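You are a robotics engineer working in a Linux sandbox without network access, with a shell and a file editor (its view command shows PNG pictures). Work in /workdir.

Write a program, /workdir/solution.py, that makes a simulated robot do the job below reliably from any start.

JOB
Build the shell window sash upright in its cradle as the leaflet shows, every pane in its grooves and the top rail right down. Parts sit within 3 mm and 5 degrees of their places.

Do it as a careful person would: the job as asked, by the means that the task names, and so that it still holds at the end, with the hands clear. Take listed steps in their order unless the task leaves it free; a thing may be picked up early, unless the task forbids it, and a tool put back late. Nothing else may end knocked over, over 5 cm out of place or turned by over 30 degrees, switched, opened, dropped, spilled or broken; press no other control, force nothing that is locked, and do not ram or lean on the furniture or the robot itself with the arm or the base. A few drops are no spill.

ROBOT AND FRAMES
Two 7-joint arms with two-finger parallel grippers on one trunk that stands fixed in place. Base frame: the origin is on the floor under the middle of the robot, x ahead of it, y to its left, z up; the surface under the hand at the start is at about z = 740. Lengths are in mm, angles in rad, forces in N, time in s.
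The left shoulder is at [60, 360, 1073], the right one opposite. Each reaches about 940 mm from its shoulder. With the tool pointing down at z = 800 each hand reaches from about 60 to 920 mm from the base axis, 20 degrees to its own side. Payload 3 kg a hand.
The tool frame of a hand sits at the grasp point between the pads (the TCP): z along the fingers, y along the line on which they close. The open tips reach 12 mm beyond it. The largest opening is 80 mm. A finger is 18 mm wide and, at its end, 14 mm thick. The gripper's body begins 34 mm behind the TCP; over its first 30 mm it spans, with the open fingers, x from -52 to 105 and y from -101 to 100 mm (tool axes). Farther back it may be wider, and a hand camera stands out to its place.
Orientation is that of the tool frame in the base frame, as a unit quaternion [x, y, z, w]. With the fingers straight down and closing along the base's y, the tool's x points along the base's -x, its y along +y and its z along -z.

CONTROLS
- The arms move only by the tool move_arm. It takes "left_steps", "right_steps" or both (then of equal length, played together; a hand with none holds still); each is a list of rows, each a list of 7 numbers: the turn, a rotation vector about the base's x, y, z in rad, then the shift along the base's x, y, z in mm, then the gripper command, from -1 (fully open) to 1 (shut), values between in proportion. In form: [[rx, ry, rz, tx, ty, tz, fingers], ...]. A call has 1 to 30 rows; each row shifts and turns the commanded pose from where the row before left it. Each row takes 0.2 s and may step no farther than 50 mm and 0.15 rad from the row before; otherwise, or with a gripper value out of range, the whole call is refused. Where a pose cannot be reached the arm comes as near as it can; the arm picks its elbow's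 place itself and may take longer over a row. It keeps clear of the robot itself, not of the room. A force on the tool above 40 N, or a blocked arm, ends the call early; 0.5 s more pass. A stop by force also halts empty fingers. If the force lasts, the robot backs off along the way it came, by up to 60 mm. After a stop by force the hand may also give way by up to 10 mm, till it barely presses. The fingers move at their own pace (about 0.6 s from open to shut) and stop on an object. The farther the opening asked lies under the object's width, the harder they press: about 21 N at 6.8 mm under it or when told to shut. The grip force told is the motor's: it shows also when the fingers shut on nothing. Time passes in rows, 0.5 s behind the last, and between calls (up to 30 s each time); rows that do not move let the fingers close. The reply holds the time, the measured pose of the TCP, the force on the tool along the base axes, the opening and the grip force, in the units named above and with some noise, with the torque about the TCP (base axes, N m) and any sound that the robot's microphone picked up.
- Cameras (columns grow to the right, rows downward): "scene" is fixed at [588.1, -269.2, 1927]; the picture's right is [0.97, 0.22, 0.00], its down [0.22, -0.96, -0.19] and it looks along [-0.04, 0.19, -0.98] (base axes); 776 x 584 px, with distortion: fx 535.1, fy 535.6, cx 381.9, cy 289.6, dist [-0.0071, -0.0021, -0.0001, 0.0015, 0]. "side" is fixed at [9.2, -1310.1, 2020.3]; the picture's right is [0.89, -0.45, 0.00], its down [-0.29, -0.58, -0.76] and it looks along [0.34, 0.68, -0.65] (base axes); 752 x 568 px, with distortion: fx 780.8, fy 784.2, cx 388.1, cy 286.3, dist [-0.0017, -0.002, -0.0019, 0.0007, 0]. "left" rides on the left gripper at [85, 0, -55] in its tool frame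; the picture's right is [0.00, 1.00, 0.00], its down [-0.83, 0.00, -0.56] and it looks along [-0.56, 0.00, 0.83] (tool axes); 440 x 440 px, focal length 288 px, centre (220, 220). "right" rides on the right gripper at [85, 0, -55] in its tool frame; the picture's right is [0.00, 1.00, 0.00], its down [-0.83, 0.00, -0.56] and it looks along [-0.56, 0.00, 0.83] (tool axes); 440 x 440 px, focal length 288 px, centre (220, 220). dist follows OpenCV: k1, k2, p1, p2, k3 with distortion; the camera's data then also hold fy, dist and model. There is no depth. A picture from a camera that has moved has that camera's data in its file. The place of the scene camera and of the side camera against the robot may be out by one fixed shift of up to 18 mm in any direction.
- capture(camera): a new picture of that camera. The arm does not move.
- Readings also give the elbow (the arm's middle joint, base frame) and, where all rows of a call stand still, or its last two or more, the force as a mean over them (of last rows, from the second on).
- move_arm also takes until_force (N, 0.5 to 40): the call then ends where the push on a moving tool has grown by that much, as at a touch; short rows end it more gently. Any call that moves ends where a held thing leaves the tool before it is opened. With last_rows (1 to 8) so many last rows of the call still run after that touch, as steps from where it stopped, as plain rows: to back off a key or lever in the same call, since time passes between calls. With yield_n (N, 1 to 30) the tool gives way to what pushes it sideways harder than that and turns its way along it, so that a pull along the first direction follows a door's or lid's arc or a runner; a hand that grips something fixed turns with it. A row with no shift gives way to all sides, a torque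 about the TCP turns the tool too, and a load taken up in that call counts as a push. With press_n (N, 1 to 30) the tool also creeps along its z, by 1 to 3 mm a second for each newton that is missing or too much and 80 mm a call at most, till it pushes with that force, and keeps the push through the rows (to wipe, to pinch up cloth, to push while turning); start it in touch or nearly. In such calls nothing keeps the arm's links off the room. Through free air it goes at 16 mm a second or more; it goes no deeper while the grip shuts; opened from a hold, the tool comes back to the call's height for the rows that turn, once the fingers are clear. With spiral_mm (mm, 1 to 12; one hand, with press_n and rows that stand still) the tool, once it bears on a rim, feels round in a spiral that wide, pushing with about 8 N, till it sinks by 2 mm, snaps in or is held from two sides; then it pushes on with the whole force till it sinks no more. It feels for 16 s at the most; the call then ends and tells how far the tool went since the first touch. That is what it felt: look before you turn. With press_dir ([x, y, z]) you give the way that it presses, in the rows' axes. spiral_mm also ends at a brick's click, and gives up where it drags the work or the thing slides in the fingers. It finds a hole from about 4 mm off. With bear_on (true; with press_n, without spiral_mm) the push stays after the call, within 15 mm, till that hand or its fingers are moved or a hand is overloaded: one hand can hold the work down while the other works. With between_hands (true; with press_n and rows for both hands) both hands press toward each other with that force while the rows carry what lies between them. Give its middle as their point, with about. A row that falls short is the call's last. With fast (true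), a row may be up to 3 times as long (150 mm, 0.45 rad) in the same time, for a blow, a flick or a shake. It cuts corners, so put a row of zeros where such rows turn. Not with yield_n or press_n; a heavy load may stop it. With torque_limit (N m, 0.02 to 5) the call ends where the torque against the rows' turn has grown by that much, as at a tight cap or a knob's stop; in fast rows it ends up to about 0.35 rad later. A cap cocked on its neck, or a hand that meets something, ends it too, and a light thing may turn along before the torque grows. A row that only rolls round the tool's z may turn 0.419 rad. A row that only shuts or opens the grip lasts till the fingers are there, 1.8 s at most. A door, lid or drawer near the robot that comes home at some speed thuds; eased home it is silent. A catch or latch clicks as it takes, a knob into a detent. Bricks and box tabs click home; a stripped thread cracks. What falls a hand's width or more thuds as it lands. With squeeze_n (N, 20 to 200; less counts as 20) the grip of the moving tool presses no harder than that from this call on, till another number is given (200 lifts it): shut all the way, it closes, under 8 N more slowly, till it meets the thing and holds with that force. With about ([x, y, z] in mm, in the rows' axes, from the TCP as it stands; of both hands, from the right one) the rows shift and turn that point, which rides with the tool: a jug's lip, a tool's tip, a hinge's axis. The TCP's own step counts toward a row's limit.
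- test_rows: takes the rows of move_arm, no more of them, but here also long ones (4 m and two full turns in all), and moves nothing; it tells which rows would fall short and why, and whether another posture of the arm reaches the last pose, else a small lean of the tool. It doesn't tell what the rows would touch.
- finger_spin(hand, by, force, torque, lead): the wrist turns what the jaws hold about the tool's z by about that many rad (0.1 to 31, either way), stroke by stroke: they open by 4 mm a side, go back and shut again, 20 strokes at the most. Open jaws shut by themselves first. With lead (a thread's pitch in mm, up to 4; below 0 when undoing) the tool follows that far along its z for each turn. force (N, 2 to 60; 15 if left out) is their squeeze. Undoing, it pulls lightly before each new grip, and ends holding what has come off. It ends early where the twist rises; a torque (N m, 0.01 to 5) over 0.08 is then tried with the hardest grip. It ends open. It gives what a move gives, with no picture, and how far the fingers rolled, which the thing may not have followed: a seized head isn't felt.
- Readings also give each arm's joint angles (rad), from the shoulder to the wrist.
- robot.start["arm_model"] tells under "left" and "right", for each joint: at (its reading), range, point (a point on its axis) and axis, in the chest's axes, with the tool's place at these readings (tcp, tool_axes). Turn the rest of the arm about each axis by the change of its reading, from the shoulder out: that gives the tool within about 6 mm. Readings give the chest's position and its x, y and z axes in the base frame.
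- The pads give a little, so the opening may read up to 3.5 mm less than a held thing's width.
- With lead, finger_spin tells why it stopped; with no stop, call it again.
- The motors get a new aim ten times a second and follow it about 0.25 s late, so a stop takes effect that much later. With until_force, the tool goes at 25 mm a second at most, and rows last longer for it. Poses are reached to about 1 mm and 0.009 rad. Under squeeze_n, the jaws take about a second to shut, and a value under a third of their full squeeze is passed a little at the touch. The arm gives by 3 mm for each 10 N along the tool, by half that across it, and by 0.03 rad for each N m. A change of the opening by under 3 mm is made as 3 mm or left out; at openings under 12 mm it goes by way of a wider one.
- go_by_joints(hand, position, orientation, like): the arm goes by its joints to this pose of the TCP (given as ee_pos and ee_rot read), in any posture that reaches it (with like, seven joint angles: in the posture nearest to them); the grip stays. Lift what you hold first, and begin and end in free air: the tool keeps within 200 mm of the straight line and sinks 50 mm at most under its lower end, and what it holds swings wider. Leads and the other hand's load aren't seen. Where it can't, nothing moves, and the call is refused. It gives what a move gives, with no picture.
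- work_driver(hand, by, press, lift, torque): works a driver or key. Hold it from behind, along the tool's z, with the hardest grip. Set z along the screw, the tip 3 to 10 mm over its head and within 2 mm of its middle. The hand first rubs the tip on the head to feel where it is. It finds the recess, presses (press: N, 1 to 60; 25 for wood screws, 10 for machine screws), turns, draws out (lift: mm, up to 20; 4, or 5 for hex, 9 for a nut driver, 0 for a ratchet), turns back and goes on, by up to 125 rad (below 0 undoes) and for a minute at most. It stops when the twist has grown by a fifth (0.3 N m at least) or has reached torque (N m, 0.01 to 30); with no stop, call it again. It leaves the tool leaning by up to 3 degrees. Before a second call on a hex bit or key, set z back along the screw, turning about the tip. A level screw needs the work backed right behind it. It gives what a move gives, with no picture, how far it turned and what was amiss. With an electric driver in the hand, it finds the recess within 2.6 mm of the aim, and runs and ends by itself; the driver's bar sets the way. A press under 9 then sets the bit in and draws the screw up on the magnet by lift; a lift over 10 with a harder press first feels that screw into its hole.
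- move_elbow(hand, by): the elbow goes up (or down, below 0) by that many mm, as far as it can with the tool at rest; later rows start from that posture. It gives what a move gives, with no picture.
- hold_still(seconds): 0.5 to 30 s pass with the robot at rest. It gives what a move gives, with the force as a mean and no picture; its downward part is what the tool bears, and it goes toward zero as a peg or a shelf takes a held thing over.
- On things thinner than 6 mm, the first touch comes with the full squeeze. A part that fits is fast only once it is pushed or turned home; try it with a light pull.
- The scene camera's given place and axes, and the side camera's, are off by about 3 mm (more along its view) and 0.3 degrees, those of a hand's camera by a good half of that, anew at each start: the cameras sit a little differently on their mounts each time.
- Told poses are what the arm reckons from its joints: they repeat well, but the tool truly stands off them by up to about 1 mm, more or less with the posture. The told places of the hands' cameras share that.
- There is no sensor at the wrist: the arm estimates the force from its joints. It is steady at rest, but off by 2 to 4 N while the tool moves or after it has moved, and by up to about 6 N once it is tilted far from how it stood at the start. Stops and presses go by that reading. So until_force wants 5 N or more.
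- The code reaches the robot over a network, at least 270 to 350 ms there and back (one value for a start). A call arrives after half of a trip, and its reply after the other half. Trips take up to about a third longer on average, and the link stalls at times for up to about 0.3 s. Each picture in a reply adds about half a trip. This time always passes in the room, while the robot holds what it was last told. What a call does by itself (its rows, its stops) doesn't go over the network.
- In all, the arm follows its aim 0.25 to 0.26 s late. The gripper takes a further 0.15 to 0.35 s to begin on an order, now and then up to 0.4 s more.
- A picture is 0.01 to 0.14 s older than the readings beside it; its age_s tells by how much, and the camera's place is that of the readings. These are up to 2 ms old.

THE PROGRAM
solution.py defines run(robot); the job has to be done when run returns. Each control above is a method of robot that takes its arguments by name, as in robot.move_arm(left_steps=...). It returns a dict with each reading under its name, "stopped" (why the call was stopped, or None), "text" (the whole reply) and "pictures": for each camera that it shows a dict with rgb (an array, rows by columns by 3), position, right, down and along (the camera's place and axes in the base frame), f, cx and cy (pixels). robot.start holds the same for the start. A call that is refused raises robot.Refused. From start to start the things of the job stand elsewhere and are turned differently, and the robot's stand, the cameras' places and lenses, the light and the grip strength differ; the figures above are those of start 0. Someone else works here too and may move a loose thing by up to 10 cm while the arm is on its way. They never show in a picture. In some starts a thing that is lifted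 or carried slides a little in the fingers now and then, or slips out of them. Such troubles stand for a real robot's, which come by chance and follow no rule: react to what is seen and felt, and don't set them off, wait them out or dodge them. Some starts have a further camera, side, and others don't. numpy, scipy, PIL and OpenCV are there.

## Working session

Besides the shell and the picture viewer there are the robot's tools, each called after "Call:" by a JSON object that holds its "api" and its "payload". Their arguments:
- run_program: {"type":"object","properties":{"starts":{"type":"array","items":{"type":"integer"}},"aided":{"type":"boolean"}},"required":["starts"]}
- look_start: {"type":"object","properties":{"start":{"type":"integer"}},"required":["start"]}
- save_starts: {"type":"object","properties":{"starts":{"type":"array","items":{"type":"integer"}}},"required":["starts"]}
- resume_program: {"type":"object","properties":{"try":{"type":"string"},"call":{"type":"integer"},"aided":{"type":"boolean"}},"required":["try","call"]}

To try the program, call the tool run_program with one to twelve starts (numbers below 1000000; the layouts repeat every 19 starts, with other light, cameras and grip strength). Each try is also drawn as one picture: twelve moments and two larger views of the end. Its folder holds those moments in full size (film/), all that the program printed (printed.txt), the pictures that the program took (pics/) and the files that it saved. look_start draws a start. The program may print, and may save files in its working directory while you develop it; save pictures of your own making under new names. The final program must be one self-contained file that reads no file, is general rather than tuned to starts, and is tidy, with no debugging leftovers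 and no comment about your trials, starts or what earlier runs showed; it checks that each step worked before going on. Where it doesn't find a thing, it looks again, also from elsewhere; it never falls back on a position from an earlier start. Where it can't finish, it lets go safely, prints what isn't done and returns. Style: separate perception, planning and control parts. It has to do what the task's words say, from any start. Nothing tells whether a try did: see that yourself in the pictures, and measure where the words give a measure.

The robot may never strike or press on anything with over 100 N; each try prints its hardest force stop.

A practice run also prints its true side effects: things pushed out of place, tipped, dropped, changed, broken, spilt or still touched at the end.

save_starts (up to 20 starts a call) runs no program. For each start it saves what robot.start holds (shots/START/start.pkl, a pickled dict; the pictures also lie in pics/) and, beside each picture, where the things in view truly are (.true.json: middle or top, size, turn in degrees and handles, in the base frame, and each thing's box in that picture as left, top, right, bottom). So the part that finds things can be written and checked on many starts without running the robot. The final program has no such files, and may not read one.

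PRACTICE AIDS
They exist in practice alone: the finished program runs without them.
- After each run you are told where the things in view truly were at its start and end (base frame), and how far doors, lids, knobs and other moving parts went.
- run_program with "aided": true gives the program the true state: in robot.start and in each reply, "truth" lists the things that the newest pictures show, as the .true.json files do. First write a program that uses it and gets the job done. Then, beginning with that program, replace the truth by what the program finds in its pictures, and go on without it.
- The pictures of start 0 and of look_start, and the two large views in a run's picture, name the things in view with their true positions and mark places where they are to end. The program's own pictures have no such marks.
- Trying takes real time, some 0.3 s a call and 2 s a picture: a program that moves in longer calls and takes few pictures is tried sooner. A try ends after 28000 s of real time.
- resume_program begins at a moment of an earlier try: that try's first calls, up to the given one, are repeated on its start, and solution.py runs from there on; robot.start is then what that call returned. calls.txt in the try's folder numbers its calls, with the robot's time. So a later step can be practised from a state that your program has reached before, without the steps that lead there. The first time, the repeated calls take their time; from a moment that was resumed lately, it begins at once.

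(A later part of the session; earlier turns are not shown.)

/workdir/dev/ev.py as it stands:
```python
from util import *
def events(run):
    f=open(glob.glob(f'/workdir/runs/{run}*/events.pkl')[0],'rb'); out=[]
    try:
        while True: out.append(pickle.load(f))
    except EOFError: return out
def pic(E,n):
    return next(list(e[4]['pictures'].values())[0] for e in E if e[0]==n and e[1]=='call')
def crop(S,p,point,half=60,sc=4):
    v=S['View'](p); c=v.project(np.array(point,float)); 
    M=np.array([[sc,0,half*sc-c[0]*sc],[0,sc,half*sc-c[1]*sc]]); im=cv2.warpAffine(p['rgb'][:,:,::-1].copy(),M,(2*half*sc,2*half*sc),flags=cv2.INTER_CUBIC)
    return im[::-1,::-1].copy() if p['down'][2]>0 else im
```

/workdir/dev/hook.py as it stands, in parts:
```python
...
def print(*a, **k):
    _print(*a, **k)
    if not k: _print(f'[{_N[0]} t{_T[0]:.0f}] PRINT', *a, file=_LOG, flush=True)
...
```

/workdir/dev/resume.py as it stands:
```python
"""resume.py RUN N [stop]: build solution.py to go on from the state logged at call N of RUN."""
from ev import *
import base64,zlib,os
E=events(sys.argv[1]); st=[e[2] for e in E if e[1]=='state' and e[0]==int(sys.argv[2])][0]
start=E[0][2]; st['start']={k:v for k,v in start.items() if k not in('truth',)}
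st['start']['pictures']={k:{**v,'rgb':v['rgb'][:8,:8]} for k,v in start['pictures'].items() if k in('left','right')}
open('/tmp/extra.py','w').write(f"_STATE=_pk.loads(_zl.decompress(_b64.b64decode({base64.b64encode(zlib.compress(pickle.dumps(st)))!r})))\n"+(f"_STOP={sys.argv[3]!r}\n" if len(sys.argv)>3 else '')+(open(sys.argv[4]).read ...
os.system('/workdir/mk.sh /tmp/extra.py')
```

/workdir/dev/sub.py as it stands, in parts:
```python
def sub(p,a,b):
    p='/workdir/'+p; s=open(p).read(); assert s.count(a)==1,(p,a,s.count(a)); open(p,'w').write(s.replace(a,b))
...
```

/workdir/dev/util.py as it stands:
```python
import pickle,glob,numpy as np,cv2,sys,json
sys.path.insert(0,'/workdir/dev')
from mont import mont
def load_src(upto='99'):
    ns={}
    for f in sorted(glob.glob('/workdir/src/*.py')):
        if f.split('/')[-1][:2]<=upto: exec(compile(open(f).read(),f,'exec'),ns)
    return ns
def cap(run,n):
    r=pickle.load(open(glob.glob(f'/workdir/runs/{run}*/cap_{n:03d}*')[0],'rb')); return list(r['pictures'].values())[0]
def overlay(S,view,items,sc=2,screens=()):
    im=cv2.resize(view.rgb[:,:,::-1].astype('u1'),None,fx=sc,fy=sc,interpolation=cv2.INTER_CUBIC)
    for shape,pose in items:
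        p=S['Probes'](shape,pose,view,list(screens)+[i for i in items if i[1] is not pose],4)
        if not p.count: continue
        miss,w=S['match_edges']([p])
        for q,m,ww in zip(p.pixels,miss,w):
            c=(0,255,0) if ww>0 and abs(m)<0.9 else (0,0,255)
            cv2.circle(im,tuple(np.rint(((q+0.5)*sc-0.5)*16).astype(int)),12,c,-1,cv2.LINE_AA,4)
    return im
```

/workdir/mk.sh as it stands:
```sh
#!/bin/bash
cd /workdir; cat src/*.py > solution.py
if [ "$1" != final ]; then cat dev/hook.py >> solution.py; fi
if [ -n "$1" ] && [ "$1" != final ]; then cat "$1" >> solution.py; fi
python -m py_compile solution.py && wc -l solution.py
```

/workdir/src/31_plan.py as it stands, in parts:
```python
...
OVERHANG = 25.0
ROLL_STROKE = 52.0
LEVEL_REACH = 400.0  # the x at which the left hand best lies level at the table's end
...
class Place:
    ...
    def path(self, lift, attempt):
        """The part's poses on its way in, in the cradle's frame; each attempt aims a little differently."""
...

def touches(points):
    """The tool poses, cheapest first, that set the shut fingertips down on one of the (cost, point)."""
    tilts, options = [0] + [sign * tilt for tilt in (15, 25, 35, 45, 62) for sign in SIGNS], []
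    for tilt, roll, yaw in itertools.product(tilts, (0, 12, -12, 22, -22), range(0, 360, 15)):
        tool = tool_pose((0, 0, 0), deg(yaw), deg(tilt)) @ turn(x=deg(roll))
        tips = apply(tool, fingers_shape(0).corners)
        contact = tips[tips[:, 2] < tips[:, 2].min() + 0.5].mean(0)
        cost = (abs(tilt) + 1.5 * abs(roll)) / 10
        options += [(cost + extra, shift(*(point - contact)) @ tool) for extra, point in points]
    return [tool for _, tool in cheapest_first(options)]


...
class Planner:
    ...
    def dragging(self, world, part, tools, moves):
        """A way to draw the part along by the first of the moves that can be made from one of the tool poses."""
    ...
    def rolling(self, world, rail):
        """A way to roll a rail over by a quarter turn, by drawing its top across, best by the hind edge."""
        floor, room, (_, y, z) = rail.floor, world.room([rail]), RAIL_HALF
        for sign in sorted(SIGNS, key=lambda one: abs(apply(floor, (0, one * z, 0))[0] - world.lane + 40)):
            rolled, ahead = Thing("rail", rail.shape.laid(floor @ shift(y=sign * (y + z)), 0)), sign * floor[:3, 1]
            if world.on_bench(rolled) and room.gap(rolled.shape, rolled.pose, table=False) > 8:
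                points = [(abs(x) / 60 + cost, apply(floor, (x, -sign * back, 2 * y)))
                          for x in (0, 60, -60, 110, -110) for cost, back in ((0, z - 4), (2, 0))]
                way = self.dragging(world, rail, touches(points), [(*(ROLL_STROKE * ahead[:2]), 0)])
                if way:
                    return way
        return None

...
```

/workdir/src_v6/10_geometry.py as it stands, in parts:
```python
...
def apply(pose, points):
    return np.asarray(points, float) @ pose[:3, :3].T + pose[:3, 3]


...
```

```bash
cd /workdir && grep -v 'until_force\| sash v\|fit inspect' runs/034_start87/log.txt | cut -c1-220 | head -100; cd dev;  cat > /tmp/q.py <<'E'
import sys; sys.path.insert(0,'/workdir/dev')
from ev import *
E=events(sys.argv[1])
for e in E:
    if e[1]=='call' and 'press_n' in e[3]:
        n,_,name,k,r=e
        side='left' if 'left_steps' in k else 'right'
        rails=[(x['centre']) for x in r.get('truth',[]) if 'rail' in x['name'] and x['centre'][0]<560]
        print(n,name,len(k.get(side+'_steps',[])),r.get(side+'_ee_pos'),r.get(side+'_ft_force'),rails,(r.get('stopped') or '')[:60])
E
python /tmp/q.py 034_start87
```

```text
[381 t0] == drag rail to [446.3 -24.1 754. ] right from [521.3 -24.1 754. ] tilt 15 cost 0.0 lift 0.0 open 30 cpu 97 wall 98
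[384 t1104]  fit find_again rail v1 0.97/0.98/0.60/776 [ 0.2 -0.4  0.2] [-0.  -0.   0.1]  truth-fit [-0.5  1.5 -0.2]
[385 t1107]  fingers 0.0 20.0
[387 t1111]  feel 7 [-0.2  0.4  3.5] [-0.   0.1  0. ] F [0.8, -1.0, 2.9]
[388 t1112]  feel 7 [ 0.  -0.   3.4] [-0.   0.1  0. ] F [1.6, -2.0, 1.9]
[395 t1131] stock rack[605. 294. 740.] rail[498. -24. 753.]p0r90 missing []
[395 t1131] == drag rail to [446.3 -23.9 753. ] left from [498.3 -23.7 753. ] tilt 0 cost 0.0 lift 0.0 open 30 cpu 160 wall 283
[399 t1179]  fit find_again rail v1 0.97/0.86/0.69/814 [-1.2 -0.8  0.7] [-0.  -0.  -0.2]  truth-fit [ 0.9  2.5 -0.7]
[400 t1181]  fingers 0.0 18.6
[402 t1185]  feel 7 [-0.2 -0.1  2.9] [ 0.1 -0.2 -0.1] F [-0.2, 0.5, -0.1]
[403 t1187]  feel 7 [ 0.3 -0.1  2.9] [-0.1  0.2 -0.1] F [-0.3, 0.7, 0.0]
[410 t1206] stock rack[605. 294. 740.] rail[451. -22. 753.]p0r90 missing []
[410 t1206] == drag rail to [399.  -17.3 753. ] left from [450.8 -21.9 753. ] tilt 0 cost 0.0 lift 0.0 open 30 cpu 196 wall 432
[413 t1246]  fit find_again rail v1 0.99/0.92/0.67/812 [-0.6  1.1  0.5] [ 0.  -0.  -0.1]  truth-fit [ 0.8 -0.2 -0.5]
[414 t1248]  fingers 0.0 20.9
[416 t1252]  feel 7 [-0.2 -0.   3.1] [0.3 0.  0.4] F [-1.3, -1.2, 0.5]
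[417 t1254]  feel 7 [-0.  -0.4  3.2] [-0.3  0.  -0.2] F [-1.0, -1.1, 0.6]
[424 t1273] stock rack[605. 294. 740.] rail[410. -19. 753.]p0r90 missing []
[424 t1273] == drag rail to [358.1 -19.6 753. ] left from [410.1 -19.4 753. ] tilt 0 cost 0.0 lift 0.0 open 30 cpu 217 wall 536
[427 t1302]  fit find_again rail v1 0.99/0.92/0.66/815 [-0.8  1.3  0.3] [-0.  -0.  -0.2]  truth-fit [ 0.7  0.2 -0.3]
[428 t1305]  fingers 0.0 20.4
[430 t1308]  feel 7 [0.2 0.3 3.3] [0.  0.1 0.2] F [-0.2, -0.7, 1.8]
[431 t1310]  feel 7 [0.1 0.4 3.3] [0.  0.  0.3] F [-0.4, -0.9, 1.4]
[432 t1315] move_arm {'press_n': 10, 'press_dir': [0, 0, -1]} stopped in row 20 (left hand): the force on the tool passed its limit at 40 N (the readings are from after the
[441 t1342] stock rack[605. 294. 740.] rail[373. -19. 753.]p0r90 missing []
[441 t1342] == drag rail to [425.2 -22.1 753. ] left from [373.3 -18.7 753. ] tilt 0 cost 0.0 lift 0.0 open 30 cpu 233 wall 659
[444 t1363]  fit find_again rail v1 0.97/0.93/0.59/862 [-0.   0.3 -0.1] [ 0. -0.  0.]  truth-fit [ 0.7 -0.5  0.1]
[445 t1365]  fingers 0.0 19.8
[447 t1370]  feel 7 [0.  0.1 2.8] [-0.1  0.1  0.1] F [1.2, 0.4, 0.9]
[448 t1371]  feel 7 [-0.2 -0.1  2.8] [ 0.1 -0.3  0.1] F [0.5, 0.1, 0.2]
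[455 t1390] stock rack[605. 294. 740.] rail[418. -23. 753.]p0r90 missing []
[455 t1390] == drag rail to [365.5 -21.7 753. ] left from [417.5 -22.9 753. ] tilt 0 cost 0.0 lift 0.0 open 30 cpu 250 wall 763
[458 t1416]  fit find_again rail v1 0.96/0.93/0.68/809 [-1.   1.3  0.4] [ 0.  -0.  -0.2]  truth-fit [ 0.5 -0.3 -0.4]
[459 t1418]  fingers 0.0 20.3
[461 t1422]  feel 7 [1.  0.4 3.2] [ 0.1  0.1 -0.1] F [1.1, -0.2, 0.5]
[462 t1424]  feel 7 [0.5 0.2 3.2] [-0.3 -0.1 -0.1] F [0.6, 0.1, 0.9]
[472 t1452] stock rack[605. 294. 740.] rail[372. -21. 753.]p0r90 missing []
[472 t1452] == drag rail to [423.6 -30.2 753. ] left from [372.5 -20.8 753. ] tilt 0 cost 0.0 lift 0.0 open 30 cpu 261 wall 875
[475 t1473]  fit find_again rail v1 0.98/0.93/0.62/861 [ 0.  -0.6  0.4] [-0. -0.  0.]  truth-fit [ 0.5 -0.5 -0.4]
[476 t1475]  fingers 0.0 20.5
[478 t1479]  feel 7 [-0.1  0.1  3.1] [ 0.2 -0.1 -0. ] F [-1.8, -0.5, 2.0]
[479 t1481]  feel 7 [-0.2  0.1  3.2] [ 0.2 -0.1 -0. ] F [-1.0, -0.7, 0.2]
[486 t1500] stock rack[605. 294. 740.] rail[420. -30. 753.]p0r90 missing []
[486 t1500] == drag rail to [368.2 -27.1 753. ] left from [420.1 -29.7 753. ] tilt 0 cost 0.0 lift 0.0 open 30 cpu 282 wall 967
[489 t1530]  fit find_again rail v1 0.97/0.92/0.67/807 [-0.9  1.2  0.5] [ 0.  -0.  -0.2]  truth-fit [ 0.8  0.5 -0.5]
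[490 t1532]  fingers 0.0 20.5
[492 t1536]  feel 7 [-0.1  0.1  3.2] [ 0.2  0.  -0. ] F [-0.5, -0.3, 0.6]
[493 t1537]  feel 7 [0.1 0.1 3.2] [ 0.2  0.  -0. ] F [-0.6, -0.4, 0.5]
[500 t1557] stock rack[605. 294. 740.] rail[384. -29. 753.]p0r90 missing []
[500 t1557] == drag rail to [435.2 -35.7 753. ] left from [383.6 -29.3 753. ] tilt 0 cost 0.0 lift 0.0 open 30 cpu 300 wall 1079
[503 t1583]  fit find_again rail v1 0.95/0.71/0.61/857 [-1.4 -1.   0.4] [-0.  -0.  -0.1]  truth-fit [ 0.8  2.3 -0.4]
[503 t1583]  fit find_again rail v1 0.92/0.79/0.60/849 [0.  1.  0.2] [-0. -0. -0.]  truth-fit [-0.3 -6.7 -0.5]
[503 t1583]  fit find_again rail v1 0.91/0.71/0.59/853 [-0.   0.8  0.2] [-0. -0. -0.]  truth-fit [ 1.8  9.4 -0.5]
[503 t1583]  fit find_again rail v1 0.90/0.78/0.58/859 [-0.1  0.   0.2] [-0. -0. -0.]  truth-fit [ -1.1 -13.6  -0.5]
[503 t1583]  fit find_again rail v1 0.89/0.64/0.58/850 [-0.3 -1.5  0.2] [-0. -0. -0.]  truth-fit [ 3.1 19.7 -0.6]
[503 t1583]  fit find_again rail v1 0.91/0.87/0.58/853 [-0.   0.5  0.2] [-0. -0. -0.]  truth-fit [ -2.2 -22.   -0.5]
[503 t1583]  fit find_again rail v1 0.89/0.68/0.57/859 [-0.1 -0.1  0.2] [-0. -0.  0.] 
[503 t1583]  fit find_again rail v1 0.89/0.50/0.58/851 [-0.1 -0.4  0.2] [-0. -0. -0.] 
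[503 t1583]  fit find_again rail v1 0.88/0.57/0.57/861 [-0.1  0.2  0.2] [-0. -0.  0.] 
[503 t1583]  fit find_again rail v1 0.89/0.60/0.57/855 [-0.1  0.2  0.2] [-0. -0. -0.] 
[503 t1583]  fit find_again rail v1 0.86/0.53/0.56/851 [0.  1.  0.2] [-0. -0. -0.] 
[503 t1583]  fit find_again rail v1 0.87/0.68/0.57/860 [-0.1  0.   0.2] [-0. -0.  0.] 
[503 t1583]  fit find_again rail v1 0.86/0.39/0.56/857 [0.1 1.4 0.2] [-0. -0.  0.] 
[503 t1583]  fit find_again rail v1 0.86/0.65/0.56/852 [0.  0.9 0.2] [-0. -0. -0.] 
[503 t1583]  fit find_again rail v1 0.87/0.37/0.57/814 [-0.1  0.1  0.2] [ 0. -0.  0.] 
[503 t1583]  fit find_again rail v1 0.86/0.37/0.55/848 [-0.1 -0.3  0.2] [-0. -0. -0.] 
[503 t1583]  fit find_again rail v1 0.87/0.54/0.58/788 [-0.2 -0.5  0.2] [-0. -0.  0.] 
[503 t1583]  fit find_again rail v1 0.89/0.41/0.57/817 [0.  1.1 0.2] [-0. -0. -0.] 
[503 t1583]  fit find_again rail v1 0.94/0.44/0.62/762 [-0.3 -1.6  0.2] [ 0. -0.  0.] 
[503 t1583]  fit find_again rail v1 0.93/0.44/0.59/795 [-0.3 -1.6  0.2] [-0. -0. -0.] 
[503 t1583]  fit find_again rail v1 0.90/0.26/0.59/738 [-0.2 -0.8  0.2] [ 0. -0.  0.] 
[504 t1588]  fingers 0.0 20.3
[506 t1592]  feel 7 [-0.8 -0.3  3.1] [ 0.1 -0.1 -0.1] F [-0.7, 0.2, 4.4]
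[507 t1593]  feel 7 [-0.5 -0.3  3.1] [-0.1  0.1  0.1] F [1.3, -0.9, 0.9]
[514 t1613] stock rack[605. 294. 740.] rail[431. -32. 753.]p0r90 missing []
[514 t1613] == drag rail to [378.9 -29.4 753. ] left from [430.8 -32.4 753. ] tilt 0 cost 0.0 lift 0.0 open 30 cpu 326 wall 1173
[517 t1644]  fit find_again rail v1 0.98/0.79/0.67/813 [-0.9  1.1  0.3] [ 0.  -0.  -0.1]  truth-fit [ 1.1  0.3 -0.3]
[518 t1646]  fingers 0.0 20.3
[520 t1650]  feel 7 [-0.3 -0.   3.2] [0.2 0.  0.1] F [-0.4, -0.5, 2.1]
[521 t1652]  feel 7 [-0.2 -0.   3.1] [ 0.2 -0.1  0.1] F [0.2, -1.3, 1.9]
[528 t1671] stock rack[605. 294. 740.] rail[387. -30. 753.]p0r90 missing []
[528 t1671] == drag rail to [438.9 -33.4 753. ] left from [387.  -29.9 753. ] tilt 0 cost 0.0 lift 0.0 open 30 cpu 340 wall 1259
[531 t1694]  fit find_again rail v1 0.98/0.88/0.64/854 [-1.2  1.   0.1] [-0.  -0.  -0.2]  truth-fit [ 1.2 -0.2 -0.1]
[532 t1696]  fingers 0.0 20.4
[534 t1699]  feel 7 [-0.6  0.7  3.7] [-0.2  0.  -0.2] F [0.1, -0.8, 1.6]
[535 t1701]  feel 7 [-0.2 -0.1  3.4] [-0.2  0.  -0.2] F [0.5, -0.4, 0.1]
[542 t1721] stock rack[605. 294. 740.] rail[436. -35. 753.]p0r90 missing []
[542 t1721] == drag rail to [383.8 -33.3 753. ] left from [435.8 -35.3 753. ] tilt 0 cost 0.0 lift 0.0 open 30 cpu 369 wall 1355
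[545 t1758]  fit find_again rail v1 0.97/0.67/0.67/809 [-0.9 -0.5  0.5] [-0.  -0.  -0.2]  truth-fit [ 1.2  1.7 -0.5]
[545 t1758]  fit find_again rail v1 0.94/0.73/0.65/810 [-0.1 -0.2  0.2] [-0. -0.  0.]  truth-fit [ 0.9 -6.  -0.7]
[545 t1758]  fit find_again rail v1 0.92/0.82/0.63/802 [-0.1  0.1  0.2] [-0. -0. -0.]  truth-fit [ 1.6  9.6 -0.7]
[545 t1758]  fit find_again rail v1 0.92/0.82/0.63/812 [-0.1 -0.7  0.2] [-0. -0. -0.]  truth-fit [  0.6 -13.5  -0.7]
[545 t1758]  fit find_again rail v1 0.92/0.73/0.63/805 [-0.1 -0.4  0.2] [ 0. -0.  0.]  truth-fit [ 2.  18.1 -0.7]
[545 t1758]  fit find_again rail v1 0.92/0.73/0.63/810 [-0.1  0.2  0.2] [-0. -0. -0.]  truth-fit [  0.2 -22.5  -0.7]
[545 t1758]  fit find_again rail v1 0.92/0.71/0.63/809 [-0.1  0.1  0.2] [ 0. -0.  0.] 
[545 t1758]  fit find_again rail v1 0.91/0.73/0.63/807 [-0.1  0.2  0.2] [-0. -0. -0.] 
[545 t1758]  fit find_again rail v1 0.90/0.74/0.62/811 [-0.   1.5  0.2] [ 0. -0.  0.] 
[545 t1758]  fit find_again rail v1 0.90/0.73/0.62/813 [-0.1 -0.1  0.2] [-0. -0. -0.] 
[545 t1758]  fit find_again rail v1 0.90/0.73/0.62/802 [-0.1  0.6  0.2] [ 0. -0.  0.] 
[545 t1758]  fit find_again rail v1 0.90/0.82/0.61/807 [-0.1  0.2  0.2] [-0. -0. -0.] 
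389 move_arm 30 [451.8, 79.4, 768.0] [2.0, 1.9, 2.6] [[498.0, -22.0, 753.0]] 
390 move_arm 1 [448.8, 79.1, 765.3] [1.2, -0.7, 1.1] [[498.0, -22.0, 753.0]] 
404 move_arm 21 [456.9, -23.9, 778.7] [2.2, 0.6, 8.7] [[451.0, -21.0, 753.0]] 
418 move_arm 21 [411.2, -18.1, 778.8] [5.5, -1.2, 9.7] [[410.0, -18.0, 753.0]] 
432 move_arm 21 [375.8, -20.0, 778.6] [1.2, 0.2, -0.1] [[374.0, -19.0, 753.0]] stopped in row 20 (left hand): the force on the tool passed 
449 move_arm 21 [414.5, -22.1, 777.7] [-6.9, -1.0, 9.1] [[417.0, -22.0, 753.0]] 
463 move_arm 21 [377.6, -22.6, 778.7] [2.1, 0.9, 9.2] [[373.0, -22.0, 753.0]] 
480 move_arm 21 [414.2, -29.0, 778.7] [-1.5, -0.9, 8.4] [[420.0, -29.0, 753.0]] 
494 move_arm 21 [379.7, -28.1, 778.8] [3.8, 0.0, 10.5] [[383.0, -28.0, 753.0]] 
508 move_arm 22 [426.0, -34.9, 778.8] [-2.8, 0.3, 8.9] [[431.0, -31.0, 753.0]] 
522 move_arm 21 [391.2, -30.3, 778.8] [6.2, -0.7, 11.6] [[387.0, -29.0, 753.0]] 
536 move_arm 22 [428.7, -34.4, 778.7] [-3.8, -0.2, 7.7] [[436.0, -34.0, 753.0]] 
550 move_arm 21 [395.4, -33.9, 778.7] [3.5, 1.6, 12.1] [[390.0, -31.0, 753.0]] 
567 move_arm 21 [430.9, -36.3, 778.9] [-2.2, -1.0, 8.8] [[434.0, -34.0, 753.0]] 
581 move_arm 21 [396.3, -35.8, 778.6] [3.8, 0.7, 10.6] [[391.0, -33.0, 753.0]] 
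```

```bash
cd /workdir/dev && cat > e.py <<'E'
from sub import *
sub('src/31_plan.py','''def touches(points):
    """The tool poses, cheapest first, that set the shut fingertips down on one of the (cost, point)."""
''','''def touches(points, ahead=np.zeros(3)):
    """The tool poses, cheapest first, that set the shut fingertips down on one of the (cost, point): with their
    middle or, if a direction is given, with their hind end."""
''')
sub('src/31_plan.py','''        contact = tips[tips[:, 2] < tips[:, 2].min() + 0.5].mean(0)
''','''        sole = tips[tips[:, 2] < tips[:, 2].min() + 0.5]
        contact = sole.mean(0) + ahead * ((sole - sole.mean(0)) @ ahead).min()
''')
sub('src/31_plan.py','ROLL_STROKE = 52.0','ROLL_STROKE = 44.0')
sub('src/31_plan.py','''by drawing its top across, best by the hind edge.''','''by drawing the middle of its top across.''')
sub('src/31_plan.py','''                points = [(abs(x) / 60 + cost, apply(floor, (x, -sign * back, 2 * y)))
                          for x in (0, 60, -60, 110, -110) for cost, back in ((0, z - 4), (2, 0))]
                way = self.dragging(world, rail, touches(points), [(*(ROLL_STROKE * ahead[:2]), 0)])
''','''                points = [(abs(x) / 40, apply(floor, (x, 0, 2 * y))) for x in (0, 50, -50, 110, -110)]
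                way = self.dragging(world, rail, touches(points, ahead), [(*(ROLL_STROKE * ahead[:2]), 0)])
''')
E
python e.py && python resume.py 032_start87 381
```

```text
2447 solution.py
```

Call:
{"api": "resume_program", "payload": {"try": "032_start87", "call": 381, "aided": true}}

```text
start 87: the program ran to its end; ended at 1245 s after 42 calls; force stops 0; side effects: none; picture: runs/035_start87/film.png
truly, at the start (base frame, mm): sash rail middle [499.0, -13.0, 754.0], turned -86.0 degrees; sash rail middle [678.0, -63.0, 754.0], turned -98.0 degrees; sash stile middle [509.0, -390.0, 753.0], turned -94.0 degrees; sash mullion middle [613.0, -390.0, 748.0], turned -90.0 degrees; sash mullion middle [765.0, -476.0, 748.0], turned -58.0 degrees; sash mullion middle [365.0, -293.0, 748.0], turned -107.0 degrees; sash stile middle [568.0, -354.0, 753.0], turned -86.0 degrees; shell pane middle [526.0, 342.0, 779.0], turned -93.0 degrees; shell pane middle [520.0, 254.0, 779.0], turned -93.0 degrees; shell pane middle [582.0, 339.0, 779.0], turned -93.0 degrees; shell pane middle [576.0, 251.0, 779.0], turned -93.0 degrees; shell pane middle [638.0, 335.0, 779.0], turned -93.0 degrees; shell pane middle [632.0, 248.0, 779.0], turned -93.0 degrees; shell pane middle [693.0, 332.0, 779.0], turned -93.0 degrees; shell pane middle [688.0, 244.0, 779.0], turned -93.0 degrees; short bar middle [780.0, 165.0, 747.0], turned -109.0 degrees
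truly, at the end (base frame, mm): sash rail middle [583.0, -50.0, 930.0], turned -90.0 degrees; sash rail middle [583.0, -50.0, 769.0], turned -90.0 degrees; sash stile middle [583.0, 107.0, 849.0], turned 35.0 degrees; sash mullion middle [583.0, -126.0, 849.0], turned 33.0 degrees; sash mullion middle [583.0, -50.0, 849.0], turned 161.0 degrees; sash mullion middle [583.0, 26.0, 849.0], turned 28.0 degrees; sash stile middle [583.0, -208.0, 849.0], turned 86.0 degrees; shell pane middle [583.0, -12.0, 812.0], turned -90.0 degrees; shell pane middle [583.0, 64.0, 812.0], turned -90.0 degrees; shell pane middle [583.0, -165.0, 812.0], turned -90.0 degrees; shell pane middle [583.0, -88.0, 812.0], turned -91.0 degrees; shell pane middle [582.0, -12.0, 885.0], turned -90.0 degrees; shell pane middle [583.0, 64.0, 885.0], turned -90.0 degrees; shell pane middle [582.0, -164.0, 885.0], turned -90.0 degrees; shell pane middle [582.0, -88.0, 885.0], turned -90.0 degrees; short bar middle [582.0, -12.0, 849.0], turned 90.0 degrees
The sash is built.
```

```bash
cd /workdir && grep -v 'until_force\| sash v\|fit inspect' runs/035_start87/log.txt | cut -c1-220 | head -40; cd dev; python /tmp/q.py 035_start87; python resume.py 032_start95 342
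```

```text
[381 t0] == drag rail to [446.3 -24.1 754. ] right from [521.3 -24.1 754. ] tilt 15 cost 0.0 lift 0.0 open 30 cpu 102 wall 104
[384 t1104]  fit find_again rail v1 0.97/0.98/0.60/776 [ 0.2 -0.4  0.2] [-0.  -0.   0.1]  truth-fit [-0.5  1.5 -0.2]
[385 t1107]  fingers 0.0 20.0
[387 t1111]  feel 7 [-0.4  0.2  3.4] [0.2 0.  0. ] F [1.8, 0.0, 1.5]
[388 t1112]  feel 7 [-0.3  0.3  3.5] [-0.2 -0.3 -0. ] F [2.6, 0.4, 3.3]
[394 t1130] stock rack[605. 294. 740.] rail[501. -24. 753.]p0r90 missing []
[394 t1130] == drag rail to [457.5 -23.6 753. ] left from [501.5 -24.2 753. ] tilt 0 cost 0.0 lift 0.0 open 30 cpu 140 wall 253
[398 t1177]  fit find_again rail v1 0.98/0.93/0.63/851 [-0.9  1.4  0.5] [-0.  -0.  -0.2]  truth-fit [ 0.4 -0.1 -0.5]
[399 t1179]  fingers 0.0 18.9
[401 t1183]  feel 7 [-0.2 -0.1  3.1] [ 0.1 -0.1 -0.1] F [-0.9, -0.6, 0.0]
[402 t1184]  feel 7 [ 0.1 -0.1  3. ] [-0.1  0.3 -0.1] F [-0.8, 0.1, -0.2]
[407 t1199] stock rack[605. 294. 740.] rail[463. -25. 754.] missing []
[407 t1199] == top rail right from [463.4 -24.9 754. ] tilt 0 cost 4.1 lift 0.0 open 52 cpu 141 wall 375
[410 t1210]  fit find_again rail v1 0.96/0.88/0.73/546 [-0.2 -0.4  0.7] [ 0. -0.  0.]  truth-fit [-0.2  2.2 -0.7]
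[412 t1214]  feel 9 [-0.1  0.  -0.2] [-0.  0. -0.] F [0.6, -2.3, 1.4]
[413 t1216]  fingers 26.0 26.3
[416 t1225]  watch (array([ 273.1,  -53. , 1032.2]), np.float64(0.0))
[417 t1225]  fit fit_held rail v1 0.91/0.96/0.59/159 [ 0.2  0.8 -0.3] [ 0. -0.  0.]  truth-fit [-0.5  1.  -0.6]
[417 t1225]  fit fit_held rail v1 0.89/0.96/0.59/159 [ 0.2  1.  -0.3] [ 0. -0.  0.]  truth-fit [-0.5  0.9 -0.6]
[417 t1225]  fit fit_held rail v1 0.91/0.96/0.59/160 [ 0.1  0.  -0. ] [0. 0. 0.]  truth-fit [-0.6  0.9 -0.6]
[418 t1231]  feel 12 [ 0.4 -0.2  2.4] [0.  0.1 0. ] F [-0.7, -2.1, 6.6]
[421 t1234]  fit height_by_edges rail v1 0.92/0.89/0.56/379 [0.2 0.1 0.1] [-0. -0.  0.]  truth-fit [-0.2  1.1  0.1]
[421 t1234]  height top rail 0.2
[423 t1244] PRINT The sash is built.
[423 t1244] end wall 500
389 move_arm 30 [449.7, 79.2, 764.1] [1.6, 0.8, 1.7] [[501.0, -23.0, 753.0]] 
403 move_arm 18 [449.5, -23.6, 774.2] [0.5, 1.0, 0.0] [[474.0, -24.0, 759.0]] 
2447 solution.py
```

Call:
{"api": "resume_program", "payload": {"try": "032_start95", "call": 342, "aided": true}}

```text
start 95: the program ran to its end; ended at 1255 s after 94 calls; force stops 0; side effects: none; picture: runs/036_start95/film.png
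truly, at the start (base frame, mm): sash rail middle [455.0, 10.0, 754.0], turned -87.0 degrees; sash rail middle [663.0, -50.0, 754.0], turned -88.0 degrees; sash stile middle [385.0, -196.0, 753.0], turned 96.0 degrees; sash mullion middle [586.0, -380.0, 748.0], turned -65.0 degrees; sash mullion middle [879.0, -366.0, 748.0], turned 107.0 degrees; sash mullion middle [759.0, -353.0, 748.0], turned -96.0 degrees; sash stile middle [484.0, -345.0, 753.0], turned -79.0 degrees; shell pane middle [415.0, 368.0, 779.0], turned -73.0 degrees; shell pane middle [441.0, 284.0, 779.0], turned -73.0 degrees; shell pane middle [469.0, 384.0, 779.0], turned -73.0 degrees; shell pane middle [494.0, 300.0, 779.0], turned -73.0 degrees; shell pane middle [522.0, 400.0, 779.0], turned -73.0 degrees; shell pane middle [548.0, 316.0, 779.0], turned -73.0 degrees; shell pane middle [576.0, 416.0, 779.0], turned -73.0 degrees; shell pane middle [601.0, 332.0, 779.0], turned -73.0 degrees; short bar middle [774.0, 39.0, 747.0], turned 158.0 degrees
truly, at the end (base frame, mm): sash rail middle [583.0, 0.0, 769.0], turned -90.0 degrees; sash rail middle [584.0, 0.0, 930.0], turned -90.0 degrees; sash stile middle [583.0, -157.0, 849.0], turned 94.0 degrees; sash mullion middle [583.0, 76.0, 849.0], turned 75.0 degrees; sash mullion middle [583.0, -76.0, 850.0], turned -89.0 degrees; sash mullion middle [583.0, 0.0, 849.0], turned 83.0 degrees; sash stile middle [583.0, 157.0, 849.0], turned 81.0 degrees; shell pane middle [584.0, -38.0, 885.0], turned -90.0 degrees; shell pane middle [583.0, 114.0, 812.0], turned -90.0 degrees; shell pane middle [583.0, 38.0, 812.0], turned -90.0 degrees; shell pane middle [583.0, -114.0, 885.0], turned 1.0 degrees; shell pane middle [583.0, -38.0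, 812.0], turned -90.0 degrees; shell pane middle [583.0, -114.0, 812.0], turned -90.0 degrees; shell pane middle [584.0, 114.0, 885.0], turned -90.0 degrees; shell pane middle [583.0, 38.0, 885.0], turned -90.0 degrees; short bar middle [583.0, 38.0, 849.0], turned 90.0 degrees
The sash is built.
```

```bash
cd /workdir && grep -v 'until_force\| sash v\|fit inspect' runs/036_start95/log.txt | cut -c1-220 | head -70; cat runs/036_start95/printed.txt
```

```text
[342 t0] == aside rail to [339.9 -36.  754. ] right from [340.1 174.6 754. ] tilt 0 cost 0.0 lift 0.0 open 52 cpu 3 wall 2165
[346 t970]  fit find_again rail v1 0.94/0.92/0.73/557 [ 0.5 -0.   0.8] [-0.  -0.  -0.3]  truth-fit [-0.7  0.5 -0.8]
[348 t975]  feel 9 [ 0.  -0.   0.3] [ 0.3 -0.1  0.1] F [1.1, 1.3, 0.0]
[349 t977]  fingers 25.9 31.0
[351 t984]  feel 8 [-0.4  0.3  1.4] [ 0.2 -0.1 -0. ] F [-0.9, -0.1, 4.4]
[353 t987] == drag pane to [294.9 269.  740. ] right from [511.9  96.4 740.1] tilt 0 cost 0.0 lift 0.0 open 30 cpu 19 wall 2259
[357 t1015]  fit find_again pane v1 0.70/0.84/0.58/135 [ 1.9 -0.   0. ] [-0.   0.  -1.7]  truth-fit [-2.8  0.6  8.9]
[358 t1018]  fingers 0.0 24.0
[360 t1021]  feel 7 [-0.1  0.4 13.7] [ 0.2 -0.1  0. ] F [0.1, 0.8, 0.2]
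[361 t1022]  feel 7 [ 0.   0.2 13.7] [ 0.2 -0.1  0. ] F [-0.3, 1.1, 0.3]
[373 t1068] stock rack[507. 350. 740.] rail[340. -35. 754.] missing []
[373 t1068] == drag pane to [294.9 449.  740. ] left from [298.7 264.6 740.4] tilt 35 cost 0.0 lift 0.0 open 30 cpu 30 wall 2413
[376 t1085]  fit find_again pane v1 1.00/0.99/0.90/136 [-0.1  0.5  0.5] [ 0. -0.  0.]  truth-fit [-0.5 -0.1  0. ]
[377 t1087]  fingers 0.0 22.5
[379 t1091]  feel 7 [-0.   0.1  3.4] [-0.1 -0.1  0. ] F [0.2, -0.4, 1.4]
[380 t1092]  feel 7 [0.1 0.2 3.4] [-0.1 -0.1  0.1] F [0.5, -0.1, -0.3]
[384 t1102] stock rack[507. 348. 740.] rail[340. -35. 754.] missing []
[384 t1102] == drag pane to [400.  606.5 740. ] left from [295.7 446.7 740.1] tilt 25 cost 0.0 lift 0.0 open 30 cpu 35 wall 2476
[387 t1118]  fit find_again pane v1 0.99/0.99/0.89/189 [-1.7 -0.5  1.1] [-0.   0.   0.3]  truth-fit [ 1.1  0.8 -0.2]
[388 t1120]  fingers 0.0 22.1
[390 t1124]  feel 7 [-0.1 -0.1  2.9] [-0.  -0.1 -0. ] F [-0.3, 0.1, 2.1]
[391 t1126]  feel 7 [-0.1 -0.2  2.9] [-0.  -0.1 -0. ] F [0.0, 0.6, 2.9]
[397 t1146] stock rack[507. 348. 740.] rail[340. -35. 754.] missing []
[397 t1146] == drag pane to [400.  606.5 740. ] left from [394.4 597.4 740.3] tilt 0 cost 0.0 lift 0.0 open 30 cpu 40 wall 2539
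[399 t1152]  fit find_again pane v1 0.93/0.98/0.76/174 [ 0.3 -0.3  0.6] [ 0. -0. -0.]  truth-fit [-0.7 -0.1  0.2]
[400 t1154]  fingers 0.0 22.0
[402 t1158]  feel 7 [-0.   0.5  2.8] [-0.  -0.2  0.2] F [-0.9, -1.1, 2.8]
[403 t1159]  feel 7 [ 0.6 -0.9  2.9] [ 0.2  0.5 -0.4] F [0.0, -0.8, 2.0]
[407 t1165] stock rack[507. 348. 740.] rail[340. -35. 754.] missing []
[407 t1165] == upper pane 4 left from [400.8 606.6 740.1] tilt 90 cost 1.1 lift 0.0 open 26 cpu 40 wall 2572
[410 t1173]  feel 9 [-0.6  0.5 -1.6] [-0.2  0.2  0. ] F [0.8, -0.4, -2.3]
[411 t1175]  fingers 1.4 31.1
[415 t1189]  watch (array([ 285.5, -114.7, 1047.3]), np.float64(-0.0))
[416 t1189]  fit fit_held pane v1 0.82/0.89/0.45/97 [-0.   1.  -0.3] [0.3 0.  0. ]  truth-fit [-2.5  0.3  1.4]
[416 t1189]  fit fit_held pane v1 0.83/0.89/0.46/96 [-0.1  1.  -0.3] [0.4 0.  0. ]  truth-fit [-2.5  0.3  1.4]
[416 t1189]  fit fit_held pane v1 0.83/0.89/0.46/95 [-0.  0.  0.] [0. 0. 0.]  truth-fit [-2.5  0.3  1.4]
[417 t1196]  feel 12 [-0.4 -0.  -0.1] [ 0.1 -0.1  0. ] F [0.1, 0.0, 2.8]
[420 t1199]  height upper pane 4 0.0
[420 t1199] == top rail left from [340.5 -35.1 754. ] tilt 0 cost 0.0 lift 0.0 open 52 cpu 43 wall 2677
[423 t1209]  fit find_again rail v1 1.00/0.97/0.84/549 [-1.  -0.5  0.8] [-0.  -0.   0.1]  truth-fit [ 0.6  0.6 -0.8]
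[425 t1214]  feel 9 [ 0.1 -0.3  0. ] [0.2 0.  0.2] F [-0.4, -0.1, 1.0]
[426 t1216]  fingers 25.9 31.3
[429 t1225]  watch (array([ 275.5,   -1.8, 1028.7]), np.float64(0.0))
[430 t1225]  fit fit_held rail v1 0.90/0.52/0.59/163 [ 0.1 -0.8 -0.8] [ 0.1 -0.  -0.1]  truth-fit [ 0.8  1.8 -1.1]
[430 t1225]  fit fit_held rail v1 0.90/0.50/0.58/162 [-0.3 -5.   0.1] [-0.  -0.  -0.1]  truth-fit [ 1.1 -1.2 -1.1]
[430 t1225]  fit fit_held rail v1 0.90/0.50/0.59/163 [-0.4  6.8  0.1] [0.  0.  0.2]  truth-fit [ 1.3  3.  -1.2]
[430 t1225]  fit fit_held rail v1 0.84/0.37/0.55/165 [-0.1 -1.1  0. ] [-0.  0. -0.]  truth-fit [  0.8 -13.1  -1.1]
[430 t1225]  fit fit_held rail v1 0.83/0.31/0.53/166 [ 0.  -0.7  0. ] [ 0. -0. -0.]  truth-fit [ 0.9 18.5 -1.1]
[430 t1225]  fit fit_held rail v1 0.81/0.32/0.54/167 [ 0.  -0.6  0. ] [-0. -0. -0.]  truth-fit [  0.7 -21.7  -1.1]
[430 t1225]  fit fit_held rail v1 0.84/0.56/0.52/165 [0.  0.2 0. ] [ 0.1 -0.   0. ] 
[430 t1225]  fit fit_held rail v1 0.79/0.32/0.53/169 [-0.  -0.2  0. ] [-0.  0. -0.] 
[430 t1225]  fit fit_held rail v1 0.83/0.41/0.53/168 [-0. -0.  0.] [ 0.1 -0.   0. ] 
[430 t1225]  fit fit_held rail v1 0.77/0.31/0.51/171 [ 0.  -0.5  0. ] [-0. -0. -0.] 
[430 t1225]  fit fit_held rail v1 0.76/0.37/0.50/169 [-0.  -1.2  0. ] [ 0.1 -0.   0. ] 
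[430 t1225]  fit fit_held rail v1 0.76/0.21/0.52/165 [-0.  -0.2  0. ] [-0.  0. -0.] 
[430 t1225]  fit fit_held rail v1 0.83/0.62/0.54/156 [-0.  -0.6 -0. ] [ 0.1 -0.  -0. ] 
[430 t1225]  fit fit_held rail v1 0.81/0.50/0.55/150 [ 0.   0.8 -0. ] [-0.  0.  0.] 
[430 t1225]  fit fit_held rail v1 0.82/0.60/0.54/151 [ 0.  -0.9 -0. ] [ 0.1  0.  -0. ] 
[430 t1225]  fit fit_held rail v1 0.79/0.44/0.54/145 [ 0.   0.6 -0. ] [-0. -0.  0.] 
[430 t1225]  fit fit_held rail v1 0.81/0.60/0.54/144 [ 0.  -0.6 -0. ] [ 0.1 -0.  -0. ] 
[430 t1225]  fit fit_held rail v1 0.82/0.50/0.55/141 [-0.1 -1.2  0. ] [-0.  0. -0.] 
[430 t1225]  fit fit_held rail v1 0.84/0.50/0.56/140 [-0.   0.7 -0. ] [ 0.1 -0.   0. ] 
[430 t1225]  fit fit_held rail v1 0.80/0.29/0.55/138 [ 0.   0.2 -0. ] [-0. -0.  0.] 
[430 t1225]  fit fit_held rail v1 0.82/0.50/0.55/137 [-0.   0.2 -0.1] [ 0.1 -0.  -0. ] 
[430 t1225]  fit fit_held rail v1 0.91/0.58/0.60/164 [ 0.  -1.2 -0.8] [ 0.1 -0.  -0. ]  truth-fit [ 1.   2.2 -1.1]
[430 t1225]  fit fit_held rail v1 0.91/0.48/0.58/162 [-0.3 -4.6  0.1] [-0.  -0.  -0.1]  truth-fit [ 1.2 -1.2 -1.2]
[430 t1225]  fit fit_held rail v1 0.84/0.42/0.54/166 [ 0.1 -1.   0. ] [ 0. -0. -0.]  truth-fit [ 0.9 11.3 -1.1]
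[430 t1225]  fit fit_held rail v1 0.84/0.33/0.54/165 [-0.1 -0.5  0. ] [-0.  0. -0.]  truth-fit [  0.9 -13.3  -1.1]
[430 t1225]  fit fit_held rail v1 0.83/0.31/0.53/166 [ 0.  -0.6  0. ] [ 0. -0. -0.]  truth-fit [ 1.  18.8 -1.2]
[430 t1225]  fit fit_held rail v1 0.81/0.39/0.53/169 [-0.  -0.7  0. ] [-0. -0. -0.]  truth-fit [  0.9 -21.1  -1.1]
The sash is built.
```

```bash
cd /workdir && cp -r src src_v7 && ./mk.sh && awk 'length>120' src/*.py | wc -l
```

```text
2446 solution.py
0
```

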